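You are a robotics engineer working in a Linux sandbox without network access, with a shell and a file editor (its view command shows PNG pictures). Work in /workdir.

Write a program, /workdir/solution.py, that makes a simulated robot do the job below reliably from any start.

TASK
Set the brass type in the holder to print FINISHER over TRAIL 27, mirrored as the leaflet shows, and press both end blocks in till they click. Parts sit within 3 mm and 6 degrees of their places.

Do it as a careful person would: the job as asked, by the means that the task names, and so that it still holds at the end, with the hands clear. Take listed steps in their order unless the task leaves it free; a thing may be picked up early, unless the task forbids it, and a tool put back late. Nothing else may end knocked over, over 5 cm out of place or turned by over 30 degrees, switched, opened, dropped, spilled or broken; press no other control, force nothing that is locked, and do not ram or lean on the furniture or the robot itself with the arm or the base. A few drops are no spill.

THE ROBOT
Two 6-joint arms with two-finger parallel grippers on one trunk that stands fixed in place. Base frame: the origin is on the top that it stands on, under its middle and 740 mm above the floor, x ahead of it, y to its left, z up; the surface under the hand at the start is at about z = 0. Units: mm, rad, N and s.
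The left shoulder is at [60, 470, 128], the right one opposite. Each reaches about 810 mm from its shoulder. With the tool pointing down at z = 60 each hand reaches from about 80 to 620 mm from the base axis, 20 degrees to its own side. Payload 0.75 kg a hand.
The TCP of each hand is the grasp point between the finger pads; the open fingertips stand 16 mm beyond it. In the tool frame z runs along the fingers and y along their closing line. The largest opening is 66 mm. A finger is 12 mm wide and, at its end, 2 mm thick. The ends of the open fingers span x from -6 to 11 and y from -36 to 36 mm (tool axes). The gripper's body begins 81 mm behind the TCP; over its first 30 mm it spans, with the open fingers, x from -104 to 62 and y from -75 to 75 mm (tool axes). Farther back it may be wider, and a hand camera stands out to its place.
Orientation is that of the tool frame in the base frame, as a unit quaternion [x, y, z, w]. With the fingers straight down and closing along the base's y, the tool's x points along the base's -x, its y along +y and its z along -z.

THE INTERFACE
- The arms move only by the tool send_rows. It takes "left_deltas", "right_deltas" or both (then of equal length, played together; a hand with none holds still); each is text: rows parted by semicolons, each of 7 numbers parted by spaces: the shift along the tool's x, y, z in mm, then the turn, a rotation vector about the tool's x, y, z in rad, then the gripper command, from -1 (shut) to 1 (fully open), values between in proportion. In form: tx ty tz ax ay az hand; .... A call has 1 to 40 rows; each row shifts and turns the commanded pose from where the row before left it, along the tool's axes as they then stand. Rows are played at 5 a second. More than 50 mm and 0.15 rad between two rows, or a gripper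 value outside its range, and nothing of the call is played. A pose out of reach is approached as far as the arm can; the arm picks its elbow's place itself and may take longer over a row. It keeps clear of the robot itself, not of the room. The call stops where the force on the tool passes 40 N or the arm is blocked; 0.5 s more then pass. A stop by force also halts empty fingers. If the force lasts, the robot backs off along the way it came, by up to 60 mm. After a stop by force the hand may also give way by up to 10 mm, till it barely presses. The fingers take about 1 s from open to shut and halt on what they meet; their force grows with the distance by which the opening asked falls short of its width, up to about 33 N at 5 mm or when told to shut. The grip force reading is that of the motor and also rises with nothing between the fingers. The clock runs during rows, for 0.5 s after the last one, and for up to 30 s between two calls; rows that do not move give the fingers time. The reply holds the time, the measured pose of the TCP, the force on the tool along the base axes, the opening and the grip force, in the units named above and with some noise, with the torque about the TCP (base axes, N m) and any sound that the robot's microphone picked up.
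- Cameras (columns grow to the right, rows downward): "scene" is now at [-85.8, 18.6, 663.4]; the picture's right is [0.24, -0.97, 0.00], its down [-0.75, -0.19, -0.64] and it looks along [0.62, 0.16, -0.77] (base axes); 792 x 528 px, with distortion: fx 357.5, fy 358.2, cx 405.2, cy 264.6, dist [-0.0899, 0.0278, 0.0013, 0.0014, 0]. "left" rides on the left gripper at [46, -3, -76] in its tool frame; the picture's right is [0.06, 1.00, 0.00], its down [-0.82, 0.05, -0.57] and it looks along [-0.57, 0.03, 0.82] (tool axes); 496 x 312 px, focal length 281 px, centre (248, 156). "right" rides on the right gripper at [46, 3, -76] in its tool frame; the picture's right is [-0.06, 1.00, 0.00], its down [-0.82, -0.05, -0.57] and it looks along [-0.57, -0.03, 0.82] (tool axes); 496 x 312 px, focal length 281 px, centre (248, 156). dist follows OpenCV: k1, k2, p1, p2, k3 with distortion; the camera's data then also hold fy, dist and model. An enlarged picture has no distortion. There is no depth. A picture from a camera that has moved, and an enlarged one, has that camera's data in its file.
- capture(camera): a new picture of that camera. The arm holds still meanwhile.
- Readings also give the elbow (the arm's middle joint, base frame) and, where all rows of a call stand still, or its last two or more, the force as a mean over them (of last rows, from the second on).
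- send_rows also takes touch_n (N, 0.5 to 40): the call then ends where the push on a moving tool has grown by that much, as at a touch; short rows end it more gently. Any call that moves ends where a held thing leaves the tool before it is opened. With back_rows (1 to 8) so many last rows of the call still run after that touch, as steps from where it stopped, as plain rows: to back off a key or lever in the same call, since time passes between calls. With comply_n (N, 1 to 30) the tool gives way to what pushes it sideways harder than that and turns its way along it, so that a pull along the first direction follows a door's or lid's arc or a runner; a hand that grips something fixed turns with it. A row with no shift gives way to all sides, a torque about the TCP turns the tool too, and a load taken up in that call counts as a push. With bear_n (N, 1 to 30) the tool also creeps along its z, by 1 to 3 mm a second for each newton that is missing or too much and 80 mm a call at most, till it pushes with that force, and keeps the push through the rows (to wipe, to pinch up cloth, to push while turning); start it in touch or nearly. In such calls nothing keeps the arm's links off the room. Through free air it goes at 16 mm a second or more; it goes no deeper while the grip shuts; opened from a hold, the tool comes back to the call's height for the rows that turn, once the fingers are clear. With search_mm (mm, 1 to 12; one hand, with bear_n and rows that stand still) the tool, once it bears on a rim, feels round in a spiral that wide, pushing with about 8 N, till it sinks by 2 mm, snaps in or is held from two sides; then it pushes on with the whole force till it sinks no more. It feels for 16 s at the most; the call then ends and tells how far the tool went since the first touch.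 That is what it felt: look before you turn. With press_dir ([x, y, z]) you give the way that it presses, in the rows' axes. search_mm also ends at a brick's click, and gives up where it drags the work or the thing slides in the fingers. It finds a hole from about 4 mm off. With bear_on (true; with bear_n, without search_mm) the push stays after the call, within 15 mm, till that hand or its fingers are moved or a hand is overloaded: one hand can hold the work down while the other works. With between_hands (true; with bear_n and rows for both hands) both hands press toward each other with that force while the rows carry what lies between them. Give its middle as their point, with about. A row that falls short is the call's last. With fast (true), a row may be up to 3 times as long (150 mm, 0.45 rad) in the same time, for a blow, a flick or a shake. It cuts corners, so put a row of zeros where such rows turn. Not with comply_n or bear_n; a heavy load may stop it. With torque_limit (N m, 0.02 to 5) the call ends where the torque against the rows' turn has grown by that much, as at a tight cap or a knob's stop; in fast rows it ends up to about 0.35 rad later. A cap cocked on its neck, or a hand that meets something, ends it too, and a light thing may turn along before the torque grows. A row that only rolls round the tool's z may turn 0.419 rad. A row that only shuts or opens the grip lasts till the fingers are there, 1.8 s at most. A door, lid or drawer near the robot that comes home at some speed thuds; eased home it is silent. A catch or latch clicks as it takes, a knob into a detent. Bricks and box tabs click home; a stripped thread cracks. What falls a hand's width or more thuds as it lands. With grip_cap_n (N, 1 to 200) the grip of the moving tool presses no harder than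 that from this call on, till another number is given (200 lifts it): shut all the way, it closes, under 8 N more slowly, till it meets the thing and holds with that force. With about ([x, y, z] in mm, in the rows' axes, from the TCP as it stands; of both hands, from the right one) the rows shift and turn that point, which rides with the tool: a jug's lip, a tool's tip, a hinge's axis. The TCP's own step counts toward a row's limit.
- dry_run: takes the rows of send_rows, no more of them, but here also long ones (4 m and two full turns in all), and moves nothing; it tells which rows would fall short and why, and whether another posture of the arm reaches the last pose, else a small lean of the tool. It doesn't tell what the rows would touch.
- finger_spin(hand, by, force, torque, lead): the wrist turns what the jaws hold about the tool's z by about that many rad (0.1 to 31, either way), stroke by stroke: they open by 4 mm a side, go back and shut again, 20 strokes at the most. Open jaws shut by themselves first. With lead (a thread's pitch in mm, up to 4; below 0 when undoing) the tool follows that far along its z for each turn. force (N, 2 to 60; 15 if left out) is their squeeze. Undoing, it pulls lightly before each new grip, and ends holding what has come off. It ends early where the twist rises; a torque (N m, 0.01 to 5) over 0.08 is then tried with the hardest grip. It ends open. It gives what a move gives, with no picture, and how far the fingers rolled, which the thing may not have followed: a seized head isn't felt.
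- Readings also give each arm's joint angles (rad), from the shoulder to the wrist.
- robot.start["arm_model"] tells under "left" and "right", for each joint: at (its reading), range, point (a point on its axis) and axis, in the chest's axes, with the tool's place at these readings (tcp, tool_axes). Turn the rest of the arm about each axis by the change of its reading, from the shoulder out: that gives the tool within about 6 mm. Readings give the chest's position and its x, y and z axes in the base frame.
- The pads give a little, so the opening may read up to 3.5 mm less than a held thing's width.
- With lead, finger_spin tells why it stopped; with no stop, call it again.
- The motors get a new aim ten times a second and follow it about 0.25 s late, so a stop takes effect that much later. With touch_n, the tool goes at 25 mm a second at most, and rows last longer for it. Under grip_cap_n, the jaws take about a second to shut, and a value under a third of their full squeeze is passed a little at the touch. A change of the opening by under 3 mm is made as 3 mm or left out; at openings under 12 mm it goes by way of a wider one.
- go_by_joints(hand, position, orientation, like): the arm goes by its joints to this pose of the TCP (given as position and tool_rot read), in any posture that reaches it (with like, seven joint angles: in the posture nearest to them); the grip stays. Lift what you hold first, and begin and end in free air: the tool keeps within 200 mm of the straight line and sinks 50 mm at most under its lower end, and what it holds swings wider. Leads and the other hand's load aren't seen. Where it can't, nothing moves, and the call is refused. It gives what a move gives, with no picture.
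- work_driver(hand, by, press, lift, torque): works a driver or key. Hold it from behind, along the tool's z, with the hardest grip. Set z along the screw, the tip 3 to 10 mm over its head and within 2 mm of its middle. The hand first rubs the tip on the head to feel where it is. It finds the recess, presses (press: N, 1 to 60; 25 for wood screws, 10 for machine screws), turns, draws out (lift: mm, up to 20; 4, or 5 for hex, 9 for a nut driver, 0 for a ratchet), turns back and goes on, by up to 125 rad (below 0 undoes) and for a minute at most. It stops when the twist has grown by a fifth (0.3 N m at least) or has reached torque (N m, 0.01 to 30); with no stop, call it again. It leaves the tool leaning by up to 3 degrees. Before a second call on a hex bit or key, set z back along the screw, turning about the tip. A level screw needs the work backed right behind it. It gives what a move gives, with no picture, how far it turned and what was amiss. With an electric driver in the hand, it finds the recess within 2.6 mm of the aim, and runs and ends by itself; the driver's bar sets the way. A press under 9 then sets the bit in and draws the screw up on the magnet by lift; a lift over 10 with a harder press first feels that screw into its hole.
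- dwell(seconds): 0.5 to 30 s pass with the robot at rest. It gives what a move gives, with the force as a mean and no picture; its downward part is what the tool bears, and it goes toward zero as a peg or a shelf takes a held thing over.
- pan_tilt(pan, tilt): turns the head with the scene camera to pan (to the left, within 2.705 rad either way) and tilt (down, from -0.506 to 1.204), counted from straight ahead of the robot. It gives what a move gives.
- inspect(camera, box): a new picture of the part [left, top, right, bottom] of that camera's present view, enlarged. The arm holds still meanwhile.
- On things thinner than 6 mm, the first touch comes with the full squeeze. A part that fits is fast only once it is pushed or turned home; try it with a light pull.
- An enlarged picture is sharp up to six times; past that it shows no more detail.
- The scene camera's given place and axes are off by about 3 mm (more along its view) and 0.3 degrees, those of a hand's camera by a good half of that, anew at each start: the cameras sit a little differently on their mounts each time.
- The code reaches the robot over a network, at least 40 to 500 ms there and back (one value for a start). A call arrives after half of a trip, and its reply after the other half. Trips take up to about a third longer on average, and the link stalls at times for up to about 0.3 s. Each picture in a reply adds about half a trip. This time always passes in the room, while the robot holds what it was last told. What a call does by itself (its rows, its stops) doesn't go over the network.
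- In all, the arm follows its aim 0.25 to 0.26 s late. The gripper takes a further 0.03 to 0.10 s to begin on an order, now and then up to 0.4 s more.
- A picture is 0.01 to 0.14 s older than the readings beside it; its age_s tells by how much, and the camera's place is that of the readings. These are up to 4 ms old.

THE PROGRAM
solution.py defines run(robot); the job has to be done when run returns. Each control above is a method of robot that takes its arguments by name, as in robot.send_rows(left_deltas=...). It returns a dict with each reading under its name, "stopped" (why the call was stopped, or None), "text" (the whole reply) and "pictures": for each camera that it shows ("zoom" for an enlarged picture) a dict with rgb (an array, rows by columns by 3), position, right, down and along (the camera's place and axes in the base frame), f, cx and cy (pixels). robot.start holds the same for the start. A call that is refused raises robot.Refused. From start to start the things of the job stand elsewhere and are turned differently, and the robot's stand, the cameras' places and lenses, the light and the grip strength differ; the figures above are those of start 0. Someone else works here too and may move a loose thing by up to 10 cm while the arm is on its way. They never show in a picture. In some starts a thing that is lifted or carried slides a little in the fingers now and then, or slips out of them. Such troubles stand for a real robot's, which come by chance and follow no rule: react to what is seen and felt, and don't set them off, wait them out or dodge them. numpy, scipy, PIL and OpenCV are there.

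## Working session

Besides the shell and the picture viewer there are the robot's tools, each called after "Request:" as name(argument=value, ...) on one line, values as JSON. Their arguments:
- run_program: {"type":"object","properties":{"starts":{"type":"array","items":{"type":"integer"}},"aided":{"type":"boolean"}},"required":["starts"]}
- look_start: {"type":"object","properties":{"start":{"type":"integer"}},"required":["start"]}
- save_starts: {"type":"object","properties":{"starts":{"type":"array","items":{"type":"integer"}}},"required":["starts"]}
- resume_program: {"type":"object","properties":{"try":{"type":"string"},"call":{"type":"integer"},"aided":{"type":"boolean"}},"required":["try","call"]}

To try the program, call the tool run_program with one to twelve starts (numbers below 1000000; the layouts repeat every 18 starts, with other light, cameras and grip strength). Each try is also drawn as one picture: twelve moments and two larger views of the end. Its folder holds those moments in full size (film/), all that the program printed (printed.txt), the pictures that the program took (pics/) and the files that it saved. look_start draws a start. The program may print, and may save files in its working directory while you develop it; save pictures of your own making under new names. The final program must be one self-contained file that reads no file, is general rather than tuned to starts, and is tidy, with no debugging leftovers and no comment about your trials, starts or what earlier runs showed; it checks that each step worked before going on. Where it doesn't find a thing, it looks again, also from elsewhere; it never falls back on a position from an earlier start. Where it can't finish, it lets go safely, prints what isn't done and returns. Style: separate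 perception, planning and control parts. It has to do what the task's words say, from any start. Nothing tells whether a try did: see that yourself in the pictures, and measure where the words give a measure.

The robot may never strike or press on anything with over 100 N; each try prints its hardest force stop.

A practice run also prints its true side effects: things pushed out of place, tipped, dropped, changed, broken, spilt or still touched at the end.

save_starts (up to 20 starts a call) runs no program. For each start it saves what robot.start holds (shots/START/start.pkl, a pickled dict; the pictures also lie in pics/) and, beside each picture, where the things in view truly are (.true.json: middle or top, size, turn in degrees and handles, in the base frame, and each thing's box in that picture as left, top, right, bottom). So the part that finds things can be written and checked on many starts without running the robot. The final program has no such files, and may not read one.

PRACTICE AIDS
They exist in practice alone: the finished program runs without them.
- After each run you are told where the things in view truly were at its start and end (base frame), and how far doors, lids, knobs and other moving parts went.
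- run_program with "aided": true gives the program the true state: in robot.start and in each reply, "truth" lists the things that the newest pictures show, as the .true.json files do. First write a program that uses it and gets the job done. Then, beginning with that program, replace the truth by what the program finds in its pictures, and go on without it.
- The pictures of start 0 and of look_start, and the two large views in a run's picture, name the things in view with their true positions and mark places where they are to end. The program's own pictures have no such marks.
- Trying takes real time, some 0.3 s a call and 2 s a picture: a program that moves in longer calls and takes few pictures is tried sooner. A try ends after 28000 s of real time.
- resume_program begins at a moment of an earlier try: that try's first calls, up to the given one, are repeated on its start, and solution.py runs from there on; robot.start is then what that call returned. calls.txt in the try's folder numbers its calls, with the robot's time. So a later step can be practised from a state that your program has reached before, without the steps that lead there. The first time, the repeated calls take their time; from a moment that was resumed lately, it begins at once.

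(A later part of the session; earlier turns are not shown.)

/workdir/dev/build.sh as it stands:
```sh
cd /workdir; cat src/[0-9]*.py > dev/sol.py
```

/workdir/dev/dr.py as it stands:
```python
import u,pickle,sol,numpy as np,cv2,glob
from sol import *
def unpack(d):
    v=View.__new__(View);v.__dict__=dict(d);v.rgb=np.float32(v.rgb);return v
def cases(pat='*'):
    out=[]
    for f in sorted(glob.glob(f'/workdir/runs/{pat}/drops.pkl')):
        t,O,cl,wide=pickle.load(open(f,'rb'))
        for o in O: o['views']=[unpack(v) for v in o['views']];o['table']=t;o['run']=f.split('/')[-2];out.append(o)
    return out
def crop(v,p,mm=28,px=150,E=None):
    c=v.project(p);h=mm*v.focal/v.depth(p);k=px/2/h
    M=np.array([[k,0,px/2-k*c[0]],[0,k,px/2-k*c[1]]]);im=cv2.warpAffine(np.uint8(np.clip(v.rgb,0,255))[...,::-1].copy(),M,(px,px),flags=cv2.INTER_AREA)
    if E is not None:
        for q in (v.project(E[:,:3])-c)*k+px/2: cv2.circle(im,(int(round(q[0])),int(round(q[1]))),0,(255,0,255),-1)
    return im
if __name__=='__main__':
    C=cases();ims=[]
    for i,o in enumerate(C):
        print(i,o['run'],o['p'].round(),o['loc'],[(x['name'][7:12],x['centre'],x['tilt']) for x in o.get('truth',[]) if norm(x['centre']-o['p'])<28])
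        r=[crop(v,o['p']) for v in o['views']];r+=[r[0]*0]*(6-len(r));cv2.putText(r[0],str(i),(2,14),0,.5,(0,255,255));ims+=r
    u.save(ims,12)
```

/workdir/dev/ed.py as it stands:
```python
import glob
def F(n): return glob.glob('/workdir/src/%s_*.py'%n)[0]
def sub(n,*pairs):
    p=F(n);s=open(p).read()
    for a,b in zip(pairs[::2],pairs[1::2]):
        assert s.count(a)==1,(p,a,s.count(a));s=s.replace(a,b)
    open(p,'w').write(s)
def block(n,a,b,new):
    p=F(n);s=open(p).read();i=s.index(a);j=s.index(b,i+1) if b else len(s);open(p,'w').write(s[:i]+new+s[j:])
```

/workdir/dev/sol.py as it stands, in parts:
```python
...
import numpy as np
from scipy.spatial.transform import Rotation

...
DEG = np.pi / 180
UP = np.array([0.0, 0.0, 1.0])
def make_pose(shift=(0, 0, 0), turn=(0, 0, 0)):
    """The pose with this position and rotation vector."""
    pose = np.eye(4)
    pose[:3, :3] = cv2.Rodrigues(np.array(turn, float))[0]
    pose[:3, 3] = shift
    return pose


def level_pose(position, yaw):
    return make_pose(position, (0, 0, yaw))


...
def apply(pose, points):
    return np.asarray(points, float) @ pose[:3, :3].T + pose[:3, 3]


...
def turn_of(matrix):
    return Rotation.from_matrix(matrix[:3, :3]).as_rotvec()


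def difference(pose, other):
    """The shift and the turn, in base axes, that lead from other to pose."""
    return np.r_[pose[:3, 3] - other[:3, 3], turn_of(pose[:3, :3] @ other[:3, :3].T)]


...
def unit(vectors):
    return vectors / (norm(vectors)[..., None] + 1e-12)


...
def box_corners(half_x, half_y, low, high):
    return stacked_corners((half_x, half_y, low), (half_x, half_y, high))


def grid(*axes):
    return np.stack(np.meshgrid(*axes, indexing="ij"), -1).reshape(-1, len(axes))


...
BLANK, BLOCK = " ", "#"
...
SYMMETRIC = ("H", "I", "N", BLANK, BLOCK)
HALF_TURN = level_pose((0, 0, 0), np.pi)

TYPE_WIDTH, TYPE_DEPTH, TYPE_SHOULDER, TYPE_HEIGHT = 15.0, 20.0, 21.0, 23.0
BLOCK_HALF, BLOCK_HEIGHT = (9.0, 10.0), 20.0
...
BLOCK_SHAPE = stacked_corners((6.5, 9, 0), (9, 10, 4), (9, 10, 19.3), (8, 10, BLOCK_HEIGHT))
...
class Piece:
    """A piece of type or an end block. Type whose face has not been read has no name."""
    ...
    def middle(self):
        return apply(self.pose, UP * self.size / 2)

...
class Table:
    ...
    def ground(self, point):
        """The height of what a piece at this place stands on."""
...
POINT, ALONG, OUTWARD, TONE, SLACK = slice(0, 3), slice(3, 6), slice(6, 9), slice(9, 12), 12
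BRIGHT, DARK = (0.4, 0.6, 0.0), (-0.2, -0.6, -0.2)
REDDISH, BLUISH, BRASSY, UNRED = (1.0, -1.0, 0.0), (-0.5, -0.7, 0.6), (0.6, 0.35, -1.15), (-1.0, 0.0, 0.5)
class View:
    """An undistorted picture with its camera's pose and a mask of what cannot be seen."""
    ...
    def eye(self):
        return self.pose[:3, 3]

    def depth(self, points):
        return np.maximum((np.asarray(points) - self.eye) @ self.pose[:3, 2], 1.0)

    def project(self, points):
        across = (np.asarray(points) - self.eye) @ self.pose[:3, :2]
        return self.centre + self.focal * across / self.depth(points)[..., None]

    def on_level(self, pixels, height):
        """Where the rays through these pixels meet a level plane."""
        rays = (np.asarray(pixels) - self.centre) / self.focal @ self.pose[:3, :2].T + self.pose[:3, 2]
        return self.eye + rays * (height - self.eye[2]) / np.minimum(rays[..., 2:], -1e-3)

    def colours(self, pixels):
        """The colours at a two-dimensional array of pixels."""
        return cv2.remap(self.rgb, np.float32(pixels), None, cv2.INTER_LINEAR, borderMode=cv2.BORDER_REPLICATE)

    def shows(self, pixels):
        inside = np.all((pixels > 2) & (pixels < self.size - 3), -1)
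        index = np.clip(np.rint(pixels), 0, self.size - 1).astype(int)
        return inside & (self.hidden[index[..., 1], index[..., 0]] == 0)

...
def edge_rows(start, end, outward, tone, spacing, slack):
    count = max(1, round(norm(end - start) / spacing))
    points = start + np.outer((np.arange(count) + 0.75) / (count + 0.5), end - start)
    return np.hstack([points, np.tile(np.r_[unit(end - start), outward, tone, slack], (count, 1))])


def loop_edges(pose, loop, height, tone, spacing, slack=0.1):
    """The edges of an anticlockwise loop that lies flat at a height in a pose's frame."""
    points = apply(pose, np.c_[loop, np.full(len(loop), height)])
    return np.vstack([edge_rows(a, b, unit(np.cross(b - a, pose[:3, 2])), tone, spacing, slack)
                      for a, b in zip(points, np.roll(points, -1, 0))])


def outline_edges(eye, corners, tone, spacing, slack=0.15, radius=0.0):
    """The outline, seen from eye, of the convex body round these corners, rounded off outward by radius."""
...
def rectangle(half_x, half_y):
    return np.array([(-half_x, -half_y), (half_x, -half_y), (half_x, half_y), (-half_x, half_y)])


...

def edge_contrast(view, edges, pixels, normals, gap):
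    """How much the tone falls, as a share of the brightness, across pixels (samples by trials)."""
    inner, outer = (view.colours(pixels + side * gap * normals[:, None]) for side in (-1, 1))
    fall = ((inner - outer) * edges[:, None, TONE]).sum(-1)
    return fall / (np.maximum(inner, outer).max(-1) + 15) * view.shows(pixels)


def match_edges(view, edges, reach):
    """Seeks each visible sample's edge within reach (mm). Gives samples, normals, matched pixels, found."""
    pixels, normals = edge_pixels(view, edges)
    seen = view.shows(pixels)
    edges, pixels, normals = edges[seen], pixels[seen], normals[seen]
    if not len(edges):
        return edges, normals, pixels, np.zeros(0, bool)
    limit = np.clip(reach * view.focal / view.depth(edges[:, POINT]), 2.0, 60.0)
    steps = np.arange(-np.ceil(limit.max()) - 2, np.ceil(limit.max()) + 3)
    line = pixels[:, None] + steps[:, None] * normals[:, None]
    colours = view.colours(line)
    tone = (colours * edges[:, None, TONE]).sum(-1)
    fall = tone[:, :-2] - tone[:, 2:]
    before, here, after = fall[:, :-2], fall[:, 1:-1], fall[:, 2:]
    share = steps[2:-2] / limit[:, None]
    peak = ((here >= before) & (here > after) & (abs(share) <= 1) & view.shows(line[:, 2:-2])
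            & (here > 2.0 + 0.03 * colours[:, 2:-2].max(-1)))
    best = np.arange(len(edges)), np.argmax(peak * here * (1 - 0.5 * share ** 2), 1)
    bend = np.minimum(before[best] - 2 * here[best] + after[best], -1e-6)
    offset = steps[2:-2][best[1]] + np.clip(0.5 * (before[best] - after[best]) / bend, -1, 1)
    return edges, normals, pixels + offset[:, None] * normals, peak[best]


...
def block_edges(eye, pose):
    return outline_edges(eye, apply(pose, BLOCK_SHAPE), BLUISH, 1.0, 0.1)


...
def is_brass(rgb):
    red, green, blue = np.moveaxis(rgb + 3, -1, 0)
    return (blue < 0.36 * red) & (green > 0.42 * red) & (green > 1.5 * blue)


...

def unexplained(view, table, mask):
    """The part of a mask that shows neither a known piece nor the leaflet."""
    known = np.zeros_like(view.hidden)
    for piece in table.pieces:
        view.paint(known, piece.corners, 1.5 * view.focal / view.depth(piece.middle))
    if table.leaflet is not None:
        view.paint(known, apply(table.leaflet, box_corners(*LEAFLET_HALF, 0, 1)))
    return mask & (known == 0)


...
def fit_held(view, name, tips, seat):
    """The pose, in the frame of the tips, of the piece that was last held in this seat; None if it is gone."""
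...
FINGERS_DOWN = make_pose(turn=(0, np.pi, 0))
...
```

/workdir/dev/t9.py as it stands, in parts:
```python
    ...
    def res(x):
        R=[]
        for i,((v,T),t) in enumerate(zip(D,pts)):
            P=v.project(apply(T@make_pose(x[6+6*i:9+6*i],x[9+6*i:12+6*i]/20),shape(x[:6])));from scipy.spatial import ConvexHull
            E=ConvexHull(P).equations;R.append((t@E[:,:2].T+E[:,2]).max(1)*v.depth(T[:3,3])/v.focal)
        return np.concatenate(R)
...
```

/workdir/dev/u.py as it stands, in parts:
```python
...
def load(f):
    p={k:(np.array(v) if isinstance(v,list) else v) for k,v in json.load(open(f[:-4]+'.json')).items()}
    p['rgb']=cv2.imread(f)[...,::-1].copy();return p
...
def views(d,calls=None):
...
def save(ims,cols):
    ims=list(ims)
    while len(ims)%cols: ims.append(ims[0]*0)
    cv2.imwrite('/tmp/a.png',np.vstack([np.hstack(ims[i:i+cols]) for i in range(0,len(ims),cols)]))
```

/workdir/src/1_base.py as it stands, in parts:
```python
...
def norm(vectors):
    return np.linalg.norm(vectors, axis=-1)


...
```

View /tmp/a.png

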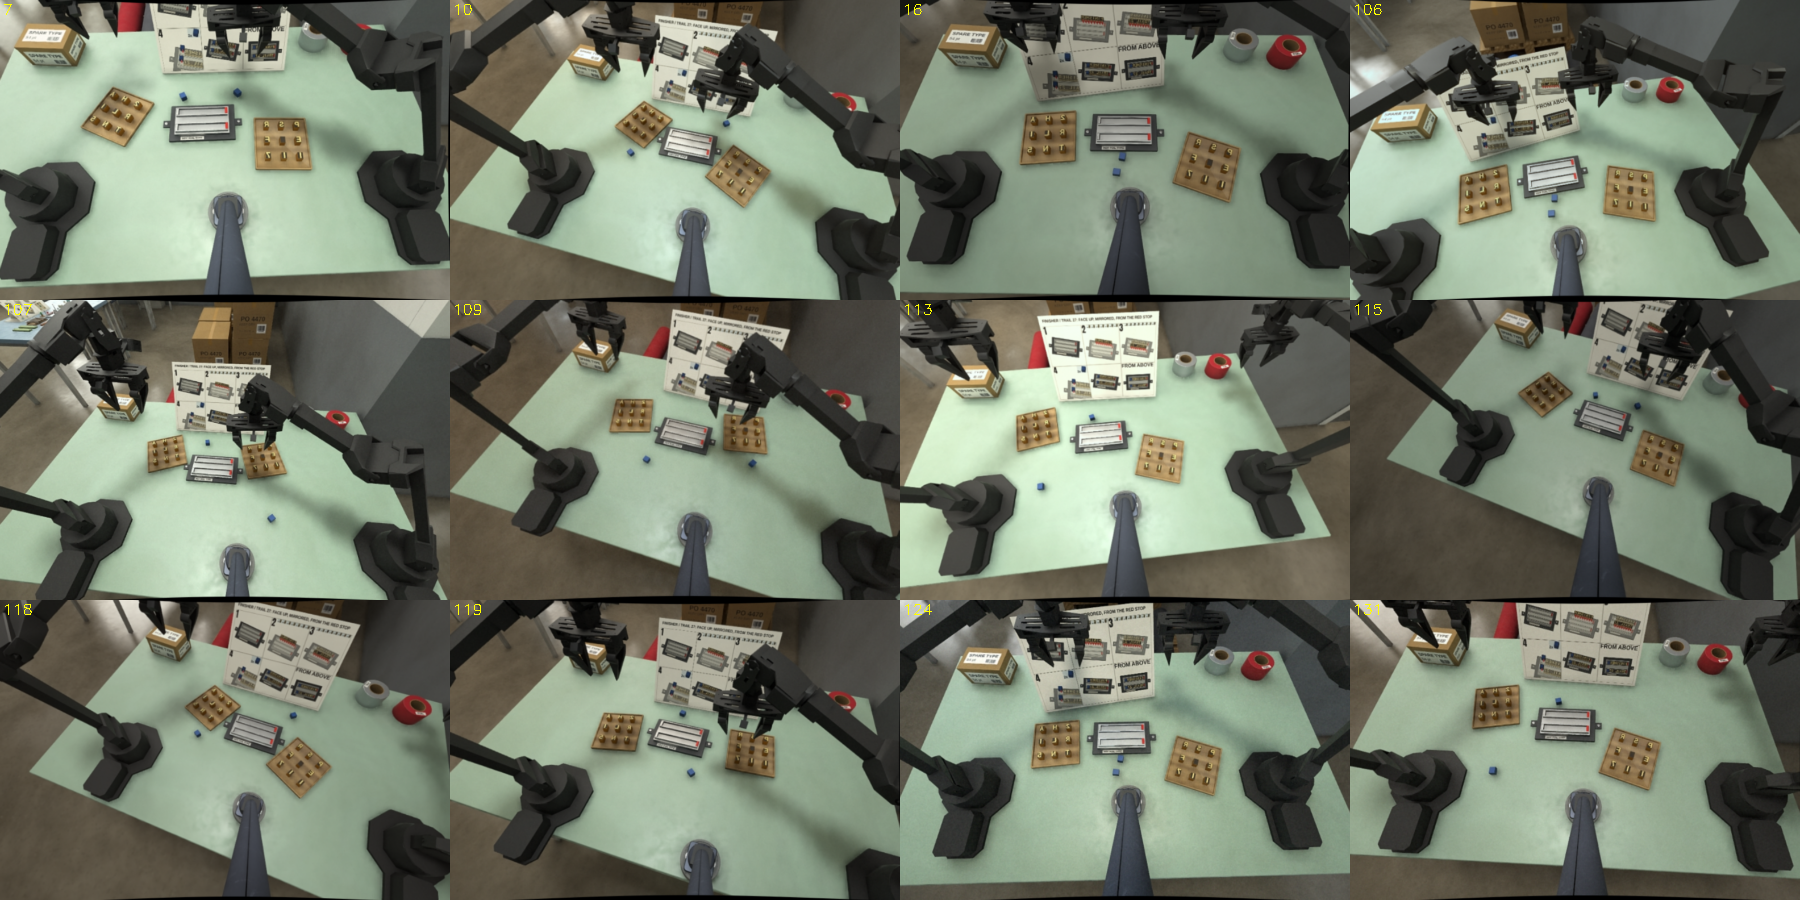

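```bash
cd /workdir/dev && cat > x.py <<'E'
from dr import *
C=cases();ims=[]
def is_ground(rgb):
    red, green, blue = np.moveaxis(rgb + 3, -1, 0)
    return (blue > 0.48 * red) & (green < 0.55*np.median(green))
for i in (3,4,5,6,9,10,14,16):
    o=C[i]
    for v in [o['views'][0]]+o['views'][2:]+[o['views'][0]]*(6-len(o['views'])):
        a=crop(v,o['p'],22,130);v2=unpack(v.__dict__);v2.rgb=np.dstack([is_brass(v.rgb),is_brass(v.rgb),is_ground(v.rgb)])*255.
        b=crop(v2,o['p'],22,130)
        sc=v.focal/v.depth(o['p']);lg=np.log(cv2.GaussianBlur(v.rgb,(0,0),.15*sc)+12);gy,gx=np.gradient(lg*sc,axis=(0,1))
        f=np.dstack([(gx**2-gy**2).sum(-1),2*(gx*gy).sum(-1)]);m=norm(f);v2.rgb=np.dstack([m/(m+.04)]*3)*255
        ims.append(np.hstack([a,b,crop(v2,o['p'],22,130)]))
u.save(ims,5)
E
python3 x.py
```

```text
(no output)
```

View /tmp/a.png

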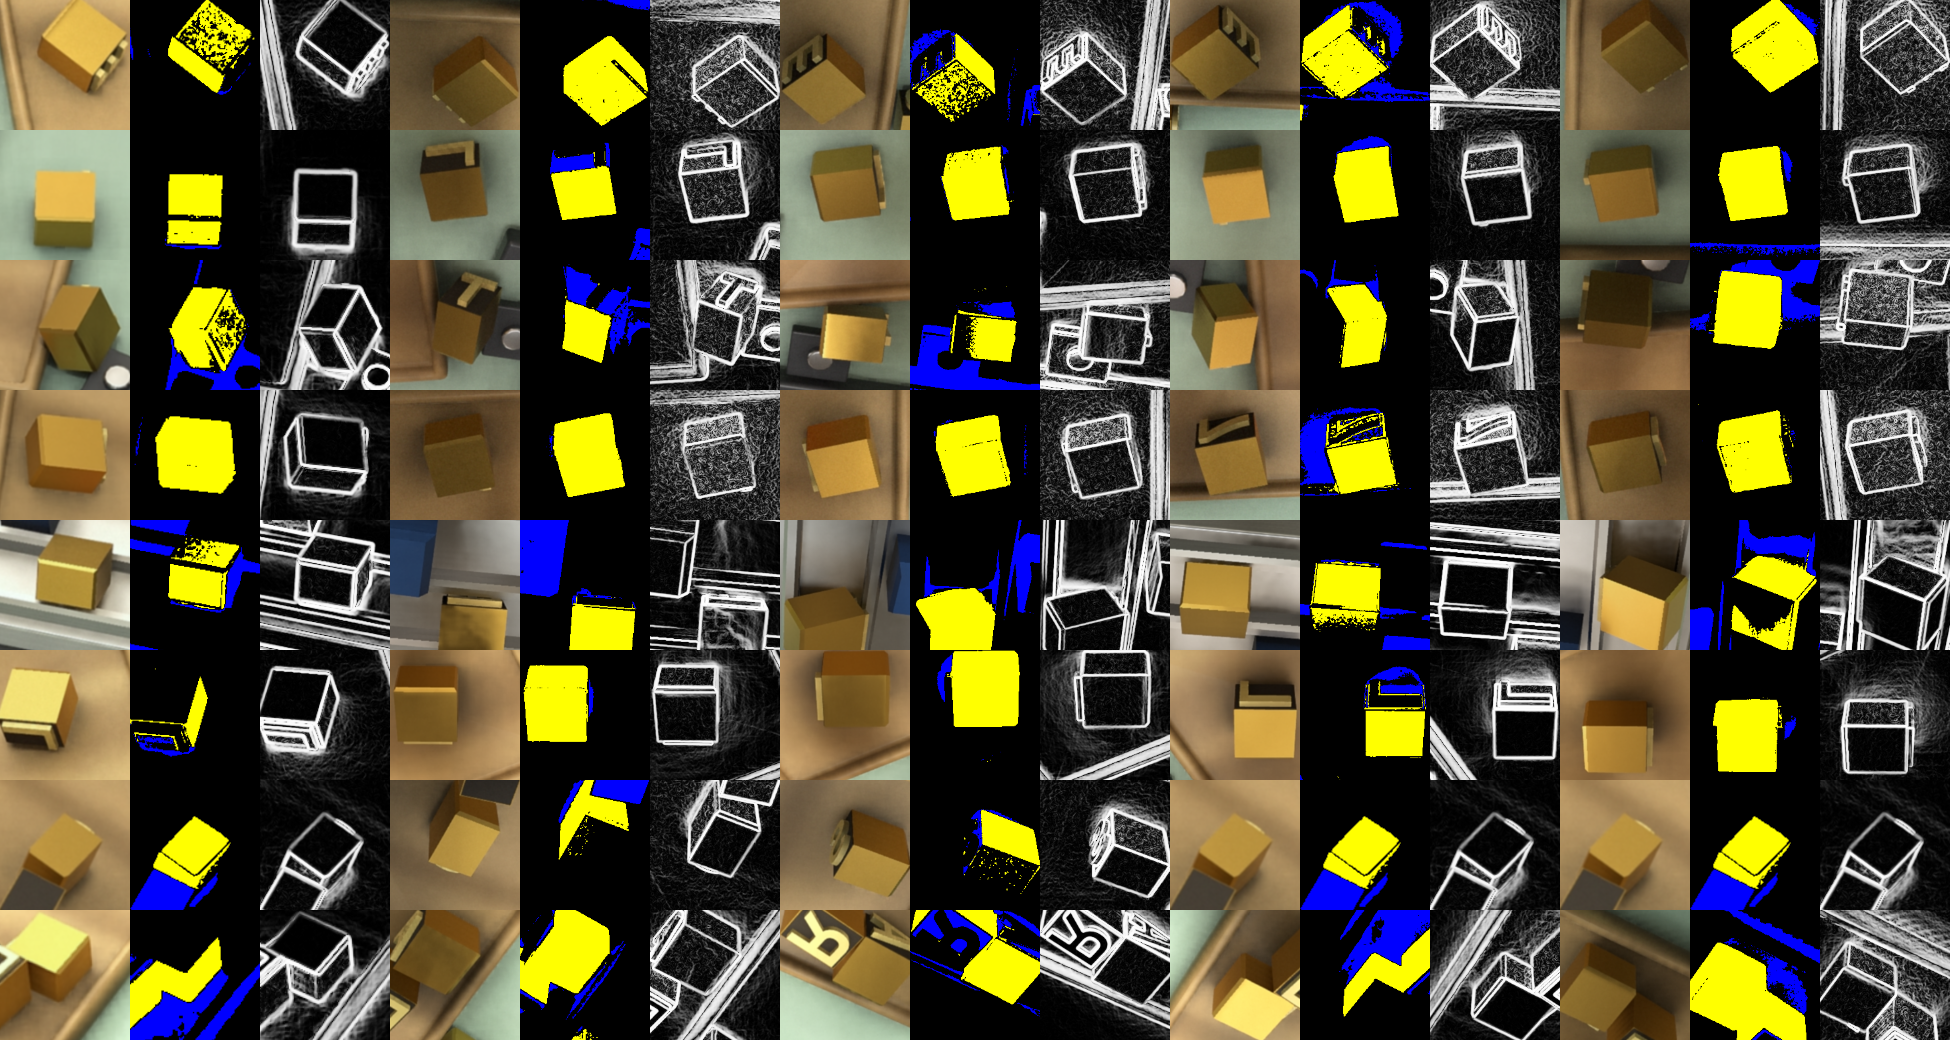

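```bash
cd /workdir && cat > src/5b_fallen.py <<'E'
# ======================================================================================
# Perception: a piece that lies anyhow, from several views
# ======================================================================================


@functools.lru_cache(None)
def body_samples(name):
    """Samples on a body's edges, about its middle: their points, directions and both faces' normals."""
    corners = BLOCK_SHAPE[:12] if name == BLOCK else box_corners(TYPE_WIDTH / 2, TYPE_DEPTH / 2, 0.5, TYPE_SHOULDER)
    hull = ConvexHull(corners - UP * Piece(name, None).size / 2)
    rows = []
    for first, second in itertools.combinations(range(len(hull.simplices)), 2):
        ends = hull.points[np.intersect1d(hull.simplices[first], hull.simplices[second])]
        normals = hull.equations[[first, second], :3]
        if len(ends) == 2 and normals[0] @ normals[1] < 0.95:
            points = edge_rows(*ends, UP, DARK, 3.5, 0)[:, POINT]
            rows += [(point, unit(ends[1] - ends[0]), *normals) for point in points]
    return np.swapaxes(rows, 0, 1)


class Evidence:
    """What one view tells of a body near a point: its edges, and how well each pixel's colour suits it."""

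    def __init__(self, view, table, name, point):
        self.view, self.name = view, name
        self.scale = view.focal / view.depth(point)
        free = unexplained(view, table, view.hidden == 0, 0)
        down, right = np.gradient(np.log(self.blurred(view.rgb, 0.15) + 12) * self.scale, axis=(0, 1))
        edges = np.dstack([(down ** 2 - right ** 2).sum(-1), -2 * (down * right).sum(-1)])
        self.edges = edges * (free / (norm(edges) + 0.06))[..., None]
        red, _, blue = np.moveaxis(view.rgb + 3, -1, 0)
        suits = (0.8 - red / blue) / 0.3 if name == BLOCK else (0.52 - blue / red) / 0.2
        self.colour = self.blurred(np.clip(suits, -1, 1) * free, 1.0)
        self.field = None

    def blurred(self, picture, width):
        return cv2.GaussianBlur(np.float32(picture), (0, 0), width * self.scale)

    def focus(self, blur):
        self.field = self.blurred(self.edges, blur) * np.float32(np.hypot(1, 2.2 * blur))

    def score(self, turns, places):
        """How well the body matches in each of these poses of its middle."""
        points, directions, first, second = body_samples(self.name)
        axes = self.view.pose[:3, :3]
        turns, places = np.swapaxes(turns, 1, 2) @ axes, ((places - self.view.eye) @ axes)[:, None]
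        rays, directions = points @ turns + places, directions @ turns

        def lookup(picture, rays):
            pixels = self.view.centre + self.view.focal * rays[..., :2] / rays[..., 2:]
            return cv2.remap(picture, np.float32(pixels), None, cv2.INTER_LINEAR)

        visible = np.minimum((first @ turns * rays).sum(-1), (second @ turns * rays).sum(-1)) < 0
        x, y = np.moveaxis(directions[..., :2] - rays[..., :2] * directions[..., 2:] / rays[..., 2:], -1, 0)
        length = np.hypot(x, y) + 1e-6
        match = (lookup(self.field, rays) * np.stack([x * x - y * y, 2 * x * y], -1)).sum(-1) / length
        fill = lookup(self.colour, 0.75 * rays + 0.25 * places).mean(1)
        return (match * visible).sum(1) / (length * visible).sum(1) + 0.35 * fill


def fit_body(evidence, point):
    """Searches all attitudes for the body near a point. Gives its score and the pose of its middle."""
    random = np.random.default_rng(0)

    def score(turns, places):
        return np.mean([part.score(turns, places) for part in evidence], 0)

    turns = Rotation.random(5000, random).as_matrix()
    places = point + random.normal(size=(len(turns), 3)) * 4
    for blur, kept, rounds in ((2.0, 60, 12), (1.0, 48, 8), (0.5, 24, 12)):
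        for part in evidence:
            part.focus(blur)
        best = np.argsort(-score(turns, places))[:kept]
        turns, places = turns[best], places[best]
        for spread in blur * np.geomspace(1, 0.25, rounds):
            steps = random.normal(size=(16 * kept, 6)) * spread
            steps[:kept] = 0
            turns = Rotation.from_rotvec(steps[:, 3:] / 12).as_matrix() @ np.tile(turns, (16, 1, 1))
            places = np.tile(places, (16, 1)) + 0.7 * steps[:, :3]
            scores = score(turns, places)
            best = scores.reshape(16, kept).argmax(0) * kept + np.arange(kept)
            best = best[np.argsort(-scores[best])]
            turns, places, top = turns[best], places[best], scores[best[0]]
        # The body is nearly a cube, so each of its quarter turns is tried as well.
        pose = make_pose(places[0], turn_of(turns[0]))
        turns = (turns[:4, None] @ QUARTER_TURNS[:, :3, :3]).reshape(-1, 3, 3)
        places = np.repeat(places[:4], len(QUARTER_TURNS), 0)
    return top, pose


def middle_of_colour(evidence, point):
    """The place near a point at which the most views show the body's colour."""
    places = point + grid(*[np.arange(-24, 25, 3.0)] * 3)
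    votes = -0.005 * norm(places - point) * len(evidence)
    for part in evidence:
        pixels = np.float32(part.view.project(places))[None]
        votes += cv2.remap(part.blurred(part.colour, 6), pixels, None, cv2.INTER_LINEAR)[0]
    return places[votes.argmax()]


def side_shade(views, middle, normal):
    """How bright the darkest part of a side of a piece of type is; None if no view shows it."""
    half = Piece(None, None).size / 2
    shares = grid(*[np.linspace(-0.8, 0.8, 12) if abs(part) < 0.5 else [part] for part in normal])
    points, shades = apply(middle, shares * half), []
    for view in views:
        pixels = view.project(points)
        if unit(view.eye - points[0]) @ middle[:3, :3] @ normal > 0.25 and view.shows(pixels).all():
            shades.append(np.percentile(view.colours(pixels[None])[..., 0], 12) / np.median(view.rgb[..., 1]))
    return np.mean(shades) if shades else None


E
python3 - <<'E'
import sys;sys.path.insert(0,'/workdir/dev')
from ed import *
sub(1,"from scipy.spatial.transform","from scipy.spatial import ConvexHull\nfrom scipy.spatial.transform",
"HALF_TURN = level_pose((0, 0, 0), np.pi)\n","""HALF_TURN = level_pose((0, 0, 0), np.pi)
QUARTER_TURNS = np.rint([make_pose(turn=turn) for turn in Rotation.create_group("O").as_rotvec()])
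""")
sub(4,"def unexplained(view, table, mask):","def unexplained(view, table, mask, margin=1.5):","piece.corners, 1.5 * view.focal","piece.corners, margin * view.focal")
E
echo 'cd /workdir; export LC_ALL=C; cat $(ls src/[0-9]*.py | sort) > dev/sol.py' > dev/build.sh; sh dev/build.sh; cd dev; nproc; cat > x.py <<'E'
from dr import *
import time,multiprocessing as mp
cv2.setNumThreads(1)
C=cases()
def f(i):
    o=C[i];name='#' if i in(11,15) else None;V=[o['views'][0]]+o['views'][2:];t=time.process_time()
    p=V[0].on_level(V[0].project(o['p']),o['table'].ground(o['p'])+10)
    ev=[Evidence(v,o['table'],name,p) for v in V];m=middle_of_colour(ev,p);s,T=fit_body(ev,m)
    sh=[side_shade(V,T,n) for n in np.r_[np.eye(3),-np.eye(3)][[0,3,1,4,2,5]]]
    print(i,'%.2f'%s,m.round(),T[:3,3].round(1),T[2,:3],[x and round(float(x),2) for x in sh],'%.1fs'%(time.process_time()-t))
    E=apply(T,body_samples(name)[0]);return [crop(v,T[:3,3],22,130,E) for v in V]+[np.zeros((130,130,3),np.uint8)]*(5-len(V))
with mp.Pool(4) as P: ims=sum(P.map(f,[i for i in range(17) if i!=13]),[])
u.save(ims,15)
E
OMP_NUM_THREADS=1 python3 x.py | sort -n
```

```text
2
0 0.59 [408. 363.  -2.] [402.  354.7  10.3] [ 0.85 -0.38  0.37] [0.54, None, None, 0.38, 0.76, None] 2.3s
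1 0.60 [404. 365.   1.] [408.1 362.6  -4.8] [-0.87  0.15  0.46] [None, 0.54, 0.45, 0.58, 0.75, None] 2.5s
2 1.08 [312.  -2.  16.] [311.7  -1.2  15.5] [-0.    1.   -0.02] [0.7, 0.58, 1.0, None, 0.09, 0.63] 2.4s
3 0.86 [228. -35.  16.] [229.  -35.7  13.6] [ 1.   -0.02 -0.01] [1.02, None, 0.77, 0.59, 0.19, 0.96] 2.4s
4 1.21 [415. 246.  10.] [415.5 244.8   6.6] [ 1.    0.   -0.02] [1.12, None, 0.66, 0.66, 0.48, 0.28] 2.2s
5 1.07 [343. 252.  13.] [343.5 250.2  11.2] [0.38 0.93 0.01] [0.59, None, 1.24, None, 0.64, 0.35] 2.0s
6 1.12 [362. -53.  16.] [361.4 -53.2  13.3] [ 1.   -0.   -0.01] [1.17, None, 0.82, 0.78, 0.75, 0.17] 2.2s
7 1.12 [266. -41.  10.] [266.6 -41.2   6.8] [-1.   -0.   -0.03] [None, 0.89, 0.56, 0.5, 0.22, 0.41] 2.1s
8 0.99 [342. 320.  13.] [344.2 322.5  12.8] [-1.   -0.01 -0.02] [None, 1.32, 0.71, 0.8, 0.31, 0.83] 1.8s
9 1.19 [352. 194.  30.] [351.4 192.7  31.3] [ 0.88 -0.   -0.47] [1.05, None, 0.46, 0.84, None, 1.06] 2.0s
10 1.13 [276. 296.  13.] [275.7 298.2  12.6] [-1.   -0.01 -0.01] [None, 1.18, 0.65, 0.77, 0.19, 0.69] 2.0s
11 1.06 [383. 217.  30.] [381.  215.5  30.1] [-0.01 -0.03 -1.  ] [0.14, 0.25, 0.1, 0.23, None, 0.44] 2.0s
12 1.15 [456. 314.  10.] [457.5 312.4   7. ] [-1.    0.01  0.01] [None, 1.15, 0.68, 0.39, 0.51, 0.27] 1.6s
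14 0.96 [409. -65.  19.] [408.3 -63.3  15.6] [ 0.   -1.    0.01] [0.65, None, None, 1.4, 0.31, 0.45] 1.2s
15 1.03 [389. 205.  30.] [387.1 203.5  32.4] [ 0.82  0.01 -0.57] [0.28, None, 0.15, 0.17, None, 0.37] 1.9s
16 0.88 [385. 361.  10.] [386.1 365.7  12.7] [1.   0.01 0.01] [1.13, None, 0.85, 0.41, 0.25, 0.6] 1.8s
```

View /tmp/a.png

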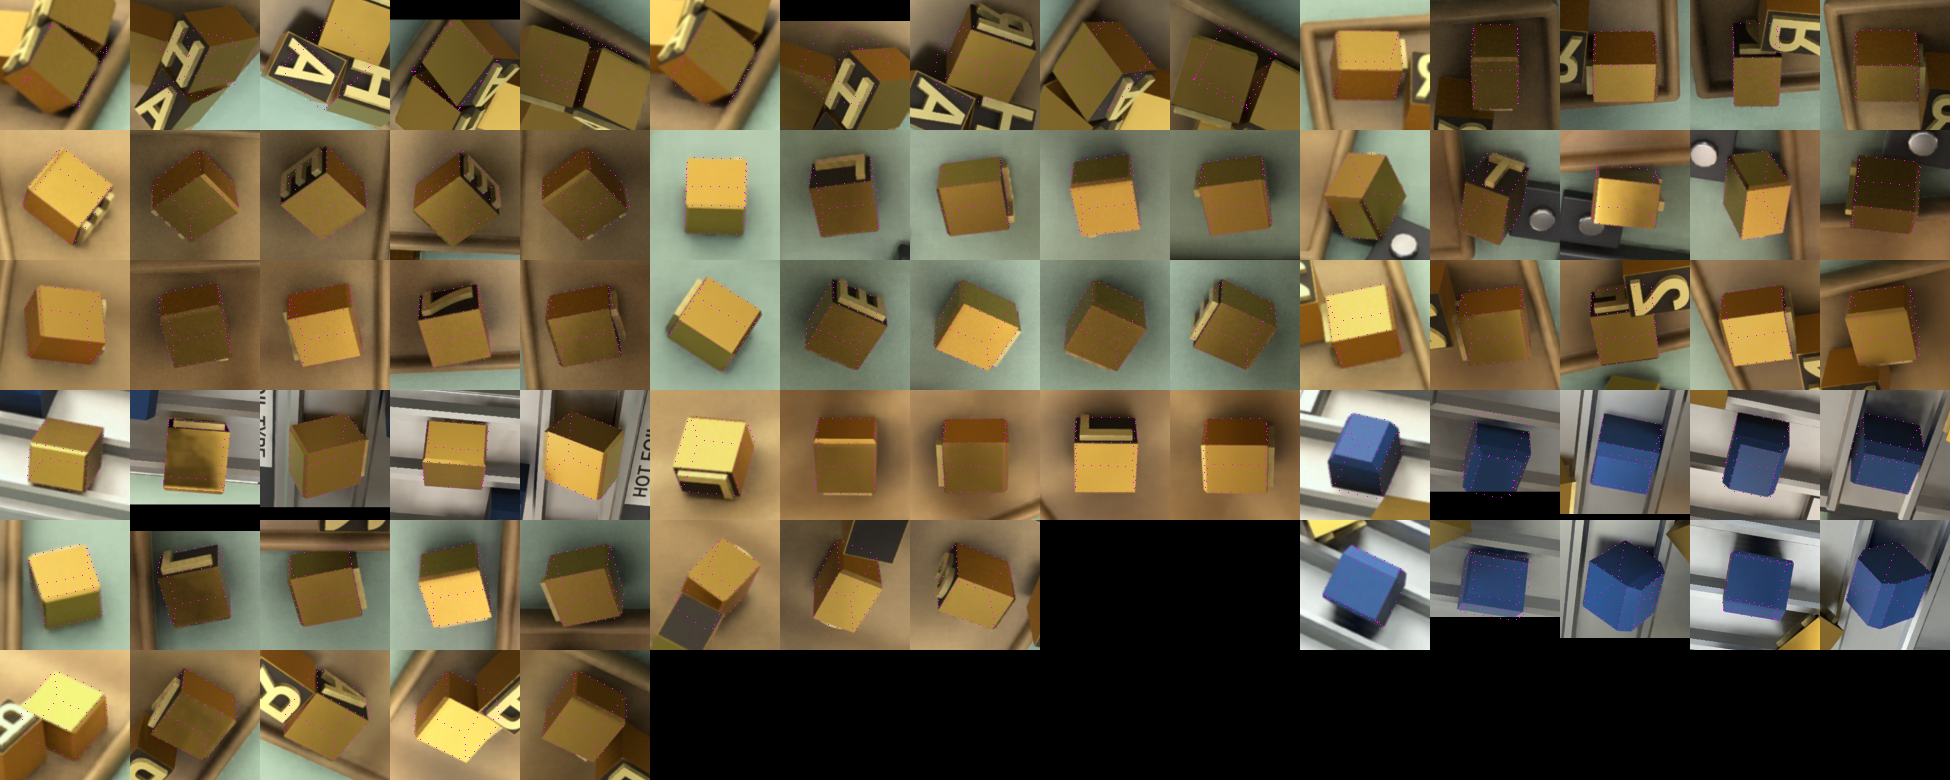

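```bash
cd /workdir && python3 - <<'E'
import sys;sys.path.insert(0,'/workdir/dev')
from ed import *
sub('5b',"        free = unexplained(","        self.free = free = unexplained(",
'''def fit_body(evidence, point):
    """Searches all attitudes for the body near a point. Gives its score and the pose of its middle."""
''','''def fit_body(evidence, places):
    """Searches all attitudes for a body about these places. Gives its score and the pose of its middle."""
''',"""    turns = Rotation.random(5000, random).as_matrix()
    places = point + random.normal(size=(len(turns), 3)) * 4
    for blur, kept, rounds in ((2.0, 60, 12),""","""    turns = Rotation.random(15000, random).as_matrix()
    places = random.choice(places, len(turns)) + random.normal(size=(len(turns), 3))
    for blur, kept, rounds in ((2.0, 100, 12),""",
"""        return (match * visible).sum(1) / (length * visible).sum(1) + 0.35 * fill
""",'''        return (match * visible).sum(1) / (length * visible).sum(1) + 0.35 * fill

    def colour_at(self, places):
        pixels = np.float32(self.view.project(places))[None]
        return cv2.remap(self.blurred(self.colour, 5), pixels, None, cv2.INTER_LINEAR)[0]

    def gleam(self, middle, normal):
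        """How brassy the dullest part of one side of a piece of type is; nothing if it does not show."""
        shares = grid(*[np.linspace(-0.8, 0.8, 12) if abs(part) < 0.5 else [part] for part in normal])
        points = apply(middle, shares * Piece(None, None).size / 2)
        pixels = self.view.project(points)
        pixels = np.int32(pixels[self.view.shows(pixels)])
        pixels = pixels[self.free[pixels[:, 1], pixels[:, 0]]]
        if len(pixels) < len(points) / 3 or unit(self.view.eye - points.mean(0)) @ middle[:3, :3] @ normal < 0.25:
            return []
        return [np.percentile(self.view.colours(pixels[None]) @ (1, 0, -1), 15) / np.median(self.view.rgb[..., 1])]
''')
block('5b',"def middle_of_colour",None,'''def face_upward(evidence, middle):
    """The pose of a piece of type's middle, turned so that its z leaves the dark face.

    Where all the sides that show are brassy, the face is one that does not show.
    """
    def gleam(turn):
        gleams = sum((part.gleam(middle, turn[:3, 2]) for part in evidence), [])
        return (np.mean(gleams) if gleams else 0.2) + 0.08 * abs(turn[1, 2])

    return middle @ min(QUARTER_TURNS[QUARTER_TURNS[:, 0, 0] == 1], key=gleam)


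def find_fallen(views, table, name, point):
    """The end block, or piece of type, that lies near a point in any attitude; None if there is none."""
    evidence = [Evidence(view, table, name, point) for view in views]
    places = point + grid(*[np.arange(-24, 25, 3.0)] * 3)
    places = places[places[:, 2] > 6]
    votes = np.mean([part.colour_at(places) for part in evidence], 0) - 0.005 * norm(places - point)
    score, middle = fit_body(evidence, places[votes > votes.max() - 0.3])
    if score < 0.65:
        return None
    piece = Piece(name, None)
    piece.pose = (middle if name == BLOCK else face_upward(evidence, middle)) @ make_pose(-UP * piece.size / 2)
    return piece


''')
E
sh dev/build.sh; cd dev; cat > tf.py <<'E'
from dr import *
import time,sys,multiprocessing as mp
cv2.setNumThreads(1)
C=cases();fb=sol.fit_body;G={}
def fb2(ev,pl): G['ev']=ev;G['n']=len(pl);G['r']=fb(ev,pl);return G['r']
sol.fit_body=fb2
def f(i):
    o=C[i];name='#' if i in(11,15) else None;V=[o['views'][0]]+o['views'][2:];t=time.process_time()
    if len(sys.argv)>1: V=[V[int(k)] for k in sys.argv[1] if int(k)<len(V)]
    p=V[0].on_level(V[0].project(o['p']),o['table'].ground(o['p'])+10)
    r=find_fallen(V,o['table'],name,p);s,T=G['r']
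    if r: T=r.pose@make_pose(UP*r.size/2)
    sh=[sum((e.gleam(T,n) for e in G['ev']),[]) for n in np.r_[np.eye(3),-np.eye(3)][[1,4,2,5]]]
    print(i,'%.2f'%s,G['n'],T[:3,3].round(1),T[2,:3],[round(float(np.mean(x)),2) if x else None for x in sh],'%.1fs'%(time.process_time()-t))
with mp.Pool(2) as P: P.map(f,range(17))
E
OMP_NUM_THREADS=1 python3 tf.py | sort -n;  OMP_NUM_THREADS=1 python3 tf.py 01 | sort -n | cut -c1-60
```

```text
3 0.86 241 [228.9 -35.7  13.8] [-1.    0.02 -0.02] [0.41, 0.65, 0.14, 0.8] 3.7s
4 1.22 60 [414.9 244.6   6.6] [-1.   -0.01  0.01] [0.44, 0.48, 0.12, 0.34] 2.9s
5 1.07 134 [343.1 250.2  11.2] [-0.37  0.93 -0.01] [0.88, None, 0.15, 0.45] 2.9s
6 1.12 217 [361.4 -53.2  13.2] [-1.    0.    0.03] [0.74, 0.68, 0.1, 0.63] 3.3s
7 1.12 68 [266.7 -41.2   6.7] [-1.    0.01  0.03] [0.33, 0.35, 0.23, 0.23] 3.6s
8 0.98 250 [344.2 322.6  12.8] [ 1.    0.   -0.01] [0.72, 0.63, 0.26, 0.77] 3.1s
12 1.14 81 [457.5 312.4   7.1] [-1.   -0.   -0.02] [0.3, 0.46, 0.08, 0.35] 3.3s
13 0.39 384 [409.9  95.2  24.3] [0.96 0.28 0.08] [0.13, None, 0.07, 0.01] 2.8s
14 0.96 185 [408.9 -63.5  15.6] [-0.    1.   -0.02] [0.91, None, 0.13, 0.28] 2.1s
0 0.95 208 [416.2 356.6  17.3] [ 0.79 -0.01  0.62] [0.66, 0.
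1 0.94 408 [416.3 356.8  17.2] [-0.79  0.01  0.62] [0.19, 0.
2 1.08 200 [311.6  -1.4  15.8] [-0.01 -1.    0.03] [None, 0.
3 1.10 326 [229.1 -36.1  13.6] [ 1.   -0.03 -0.08] [0.68, No
4 1.21 65 [415.  244.8   5.9] [ 1.   -0.01  0.06] [None, Non
5 1.05 118 [343.  250.3  11.8] [ 0.36 -0.02 -0.93] [0.39, 0.
6 1.09 284 [361.3 -53.   13.3] [1.   0.02 0.05] [0.65, None,
7 1.15 85 [266.5 -40.6   7.2] [-1.    0.    0.03] [None, 0.3
8 1.04 203 [344.  322.2  12.9] [-1.   -0.01 -0.01] [0.72, 0.
9 1.28 92 [351.4 192.6  31.4] [-0.88 -0.02 -0.47] [None, Non
10 1.02 440 [275.2 298.2  12.4] [ 1.    0.03 -0.03] [None, 0
11 0.95 115 [380.4 215.2  31.5] [ 0.01 -0.07 -1.  ] [-0.2, -
12 1.15 67 [456.7 312.    6.3] [-1.   -0.    0.03] [None, No
13 0.52 123 [409.7  97.3  26.7] [ 0.64 -0.22 -0.74] [None, N
14 0.92 263 [407.4 -63.4  17.8] [ 0.02  0.13 -0.99] [None, 0
15 1.02 116 [387.4 203.8  31.8] [ 0.81 -0.   -0.59] [None, N
16 0.85 155 [385.9 365.7  12.3] [-1.    0.   -0.03] [0.31, 0
```

```bash
cd /workdir && python3 - <<'E'
import sys;sys.path.insert(0,'/workdir/dev')
from ed import *
sub('5b',"""        return [np.percentile(self.view.colours(pixels[None]) @ (1, 0, -1), 15) / np.median(self.view.rgb[..., 1])]
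""","""        colours = self.view.colours(pixels[None])[0]
        dullest = np.percentile(colours @ (1, 0, -1), 15) / np.median(self.view.rgb[..., 1])
        return [dullest - 0.5 * np.log(colours[:, 1] + 5).std()]
""","How brassy the dullest part of one side of a piece of type is; nothing if it does not show.","How evenly brassy one side of a piece of type is; nothing if it does not show.","if gleams else 0.2)","if gleams else 0.14)")
E
sh dev/build.sh; cd dev; OMP_NUM_THREADS=1 python3 -u tf.py | sort -n
```

```text
0 0.85 515 [394.1 354.9  18. ] [0.64 0.01 0.77] [-0.03, 0.49, -0.14, None] 2.9s
1 0.94 525 [394.3 355.1  18. ] [0.64 0.   0.77] [-0.07, 0.53, -0.15, None] 2.7s
2 1.08 186 [311.8  -1.7  15.5] [-0.    1.   -0.02] [0.65, None, -0.33, 0.5] 3.0s
3 0.86 241 [228.9 -35.7  13.8] [-1.    0.02 -0.02] [0.36, 0.63, -0.15, 0.7] 2.9s
4 1.22 60 [414.9 244.6   6.6] [-1.   -0.01  0.01] [0.43, 0.46, -0.17, 0.3] 2.6s
5 1.07 134 [343.1 250.2  11.2] [-0.37  0.93 -0.01] [0.84, None, -0.16, 0.42] 2.6s
6 1.12 217 [361.4 -53.2  13.2] [-1.    0.    0.03] [0.71, 0.66, -0.23, 0.6] 2.7s
7 1.12 68 [266.7 -41.2   6.7] [-1.   -0.01 -0.03] [0.33, 0.31, -0.07, 0.2] 2.5s
8 0.98 250 [344.2 322.6  12.8] [ 1.    0.   -0.01] [0.68, 0.61, -0.05, 0.69] 2.7s
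9 1.19 103 [351.9 192.6  31.1] [ 0.88 -0.01 -0.47] [0.34, 0.6, None, 0.62] 3.4s
10 1.13 319 [275.7 298.2  12.6] [-1.   -0.01 -0.  ] [0.5, 0.68, -0.29, 0.51] 2.6s
11 1.06 92 [381.  215.5  30.1] [ 0.02  0.03 -1.  ] [-0.71, -0.39, None, -0.59] 3.1s
12 1.14 81 [457.5 312.4   7.1] [-1.   -0.   -0.02] [0.22, 0.44, -0.24, 0.27] 2.6s
13 0.39 384 [409.9  95.2  24.3] [0.96 0.28 0.08] [-0.12, None, -0.2, -0.25] 2.7s
14 0.96 185 [408.9 -63.5  15.6] [-0.    1.   -0.02] [0.9, None, 0.05, 0.08] 1.6s
15 1.03 126 [387.1 203.4  32.4] [ 0.82  0.   -0.57] [-0.37, -0.28, None, -0.63] 3.1s
16 0.88 177 [386.2 365.7  12.7] [-1.   -0.01  0.02] [0.27, 0.7, -0.12, 0.44] 2.7s
```

```bash
cd /workdir && grep -h "grip 0.0" runs/01[0-4]*/trace.txt | awk '{print $6}' | sort -n | uniq -c | tr '\n' ';'; echo; grep -h "grip 0.0" runs/01[0-4]*/trace.txt | awk '{print int($8)}' | sort -n | uniq -c | tr '\n' ';'; echo; cat > dev/th.py <<'E'
import u,pickle,sol,numpy as np,sys
from sol import *
U=np.array([1,1,1,1/DEG,1/DEG,1/DEG])
for d in ('012_start6','012_start7','012_start8'):
    D=[r for r in pickle.load(open(f'../runs/{d}/data.pkl','rb')) if r[0]=='look']
    H=[r for r in D if r[6]=='#'];V=u.views(d,[r[2] for r in H]);seat=None;out=''
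    for r in D:
        if r[6]!='#':
            if seat is not None: print(out);out=''
            seat=None;continue
        v=View(V[r[2]][1]);v.pose=r[3]
        seat=fit_held(v,'#',r[4],r[7] if seat is None else seat)
        out+=' None' if seat is None else ' %.1f,%.1f,%.0f'%tuple((difference(seat@make_pose(UP*12)@FINGERS_DOWN,np.eye(4))*U)[[0,2]].tolist()+[np.arcsin(seat[0,2])/DEG])
E
cd dev; python3 th.py; cd ..; python3 - <<'E'
import sys;sys.path.insert(0,'/workdir/dev')
from ed import *
sub(2,"""BRIGHT, DARK = (0.4, 0.6, 0.0), (-0.2, -0.6, -0.2)""","""BRIGHT, DARK, ANY_CHANGE = (0.4, 0.6, 0.0), (-0.2, -0.6, -0.2), (0.0, 0.0, 0.0)""",
"def edge_contrast(",'''def tone_fall(edges, inner, outer):
    tones = edges[:, None, TONE]
    return np.where(tones.any(-1), ((inner - outer) * tones).sum(-1), norm(inner - outer))


def edge_contrast(''',
"""    fall = ((inner - outer) * edges[:, None, TONE]).sum(-1)
    return fall / (""","""    return tone_fall(edges, inner, outer) / (""",
"""    tone = (colours * edges[:, None, TONE]).sum(-1)
    fall = tone[:, :-2] - tone[:, 2:]
""","""    fall = tone_fall(edges, colours[:, :-2], colours[:, 2:])
""")
sub(3,"""    return outline_edges(eye, apply(pose, BLOCK_SHAPE), BLUISH, 1.0, 0.1)
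""","""    top = loop_edges(pose, rectangle(BLOCK_HALF[0] - 0.5, BLOCK_HALF[1]), BLOCK_HEIGHT - 0.3, ANY_CHANGE, 0.7, 0.25)
    facing = top[:, OUTWARD] @ unit(eye - top[0, POINT]) > 0.2
    return np.vstack([outline_edges(eye, apply(pose, BLOCK_SHAPE), BLUISH, 1.0, 0.1), top[facing]])
""")
sub('5b',"if gleams else 0.14) + 0.08","if gleams else 0.08) + 0.12")
E
sh dev/build.sh; cd dev; echo; python3 th.py
```

```text
      2 13.9;      8 14.0;      2 17.0;     61 18.9;    114 19.0;     14 19.1;      2 19.2;
      6 24;     15 25;     35 26;     42 27;     15 28;     37 32;     53 33;
 -0.4,-0.7,0 -0.4,-0.7,0 -0.4,-0.8,0 0.4,-2.0,-7 1.4,-3.7,-26 0.0,-3.2,-1 2.8,-8.0,-8 2.9,-9.3,-13 2.9,-9.3,-13
 0.9,1.0,0 0.9,1.0,0 0.9,0.9,0 2.0,-0.4,-3 1.9,-0.4,-3 4.1,-5.2,-17 3.4,-5.5,-16 4.9,-8.0,-15 5.4,-10.0,-21 5.2,-10.1,-21
 -0.6,-0.1,0 -0.5,-0.1,0 0.0,-0.9,-9 0.5,-2.3,-21 0.5,-3.1,-18 -0.3,-3.1,-15 2.3,-7.0,-14 3.5,-9.5,-14 3.3,-9.5,-14
 -1.0,0.4,0 -0.9,0.3,0
 -0.2,-0.4,0 -0.2,-0.4,0 0.2,0.5,-11 0.2,0.5,-11 1.3,-1.9,-16 0.2,-1.6,-17 0.4,-2.3,-13 1.4,-3.7,-15 1.3,-3.7,-15 4.0,-8.7,-18
 -0.4,-2.7,30 -0.3,-2.6,30 -0.3,-2.7,30 -0.2,-2.7,30 -0.1,-2.7,30 1.4,-5.2,30 1.4,-5.2,30 1.4,-5.3,30 1.4,-5.3,31 1.4,-5.3,31
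 -0.2,-0.8,-0 -0.1,-0.9,-0 1.0,-2.8,-5 1.4,-2.9,-2 1.8,-3.3,-7 1.2,-2.8,2 1.8,-3.2,-4 0.4,-3.5,-12 0.2,-3.4,-15 0.2,-3.4,-15

 -0.5,-0.7,-0 -0.5,-0.8,-0 -0.4,-0.8,-0 0.5,-1.9,-3 0.6,-1.9,-3 0.3,-3.7,2 3.4,-8.8,-3 3.5,-10.0,-6 3.5,-10.0,-6
 0.8,1.0,0 0.9,1.0,0 0.9,0.9,-0 2.0,-0.5,-3 2.0,-0.5,-3 2.2,-3.3,-31 3.2,-1.7,-2 3.3,-2.3,-11 4.4,-4.3,-15 4.1,-4.4,-15
 -0.6,-0.1,0 -0.6,-0.1,-0 0.4,-1.3,-4 1.3,-1.4,-8 0.7,-3.4,-17 4.4,-3.8,-17 3.4,-8.5,-3 3.9,-9.9,-8 3.8,-9.9,-8
 -1.0,0.4,0 -1.0,0.3,0
 -0.2,-0.4,-0 -0.3,-0.4,-0 0.6,0.1,-4 0.6,0.1,-4 2.2,-2.7,-7 1.3,-1.1,1 1.1,-1.2,1 1.9,-3.6,-8 1.6,-3.7,-8 4.3,-8.9,-16
 -0.4,-2.7,30 -0.3,-2.6,30 -0.3,-2.7,30 -0.2,-2.7,30 -0.1,-2.7,30 1.4,-5.2,30 1.4,-5.2,30 1.4,-5.3,30 1.4,-5.3,31 1.4,-5.3,31
 -0.2,-0.8,-0 -0.2,-0.9,-0 1.1,-2.8,-3 1.2,-2.7,-3 1.9,-3.4,-6 1.2,-2.8,2 1.6,-3.0,-5 1.2,-4.5,-4 1.1,-4.5,-4 1.1,-4.5,-4
```

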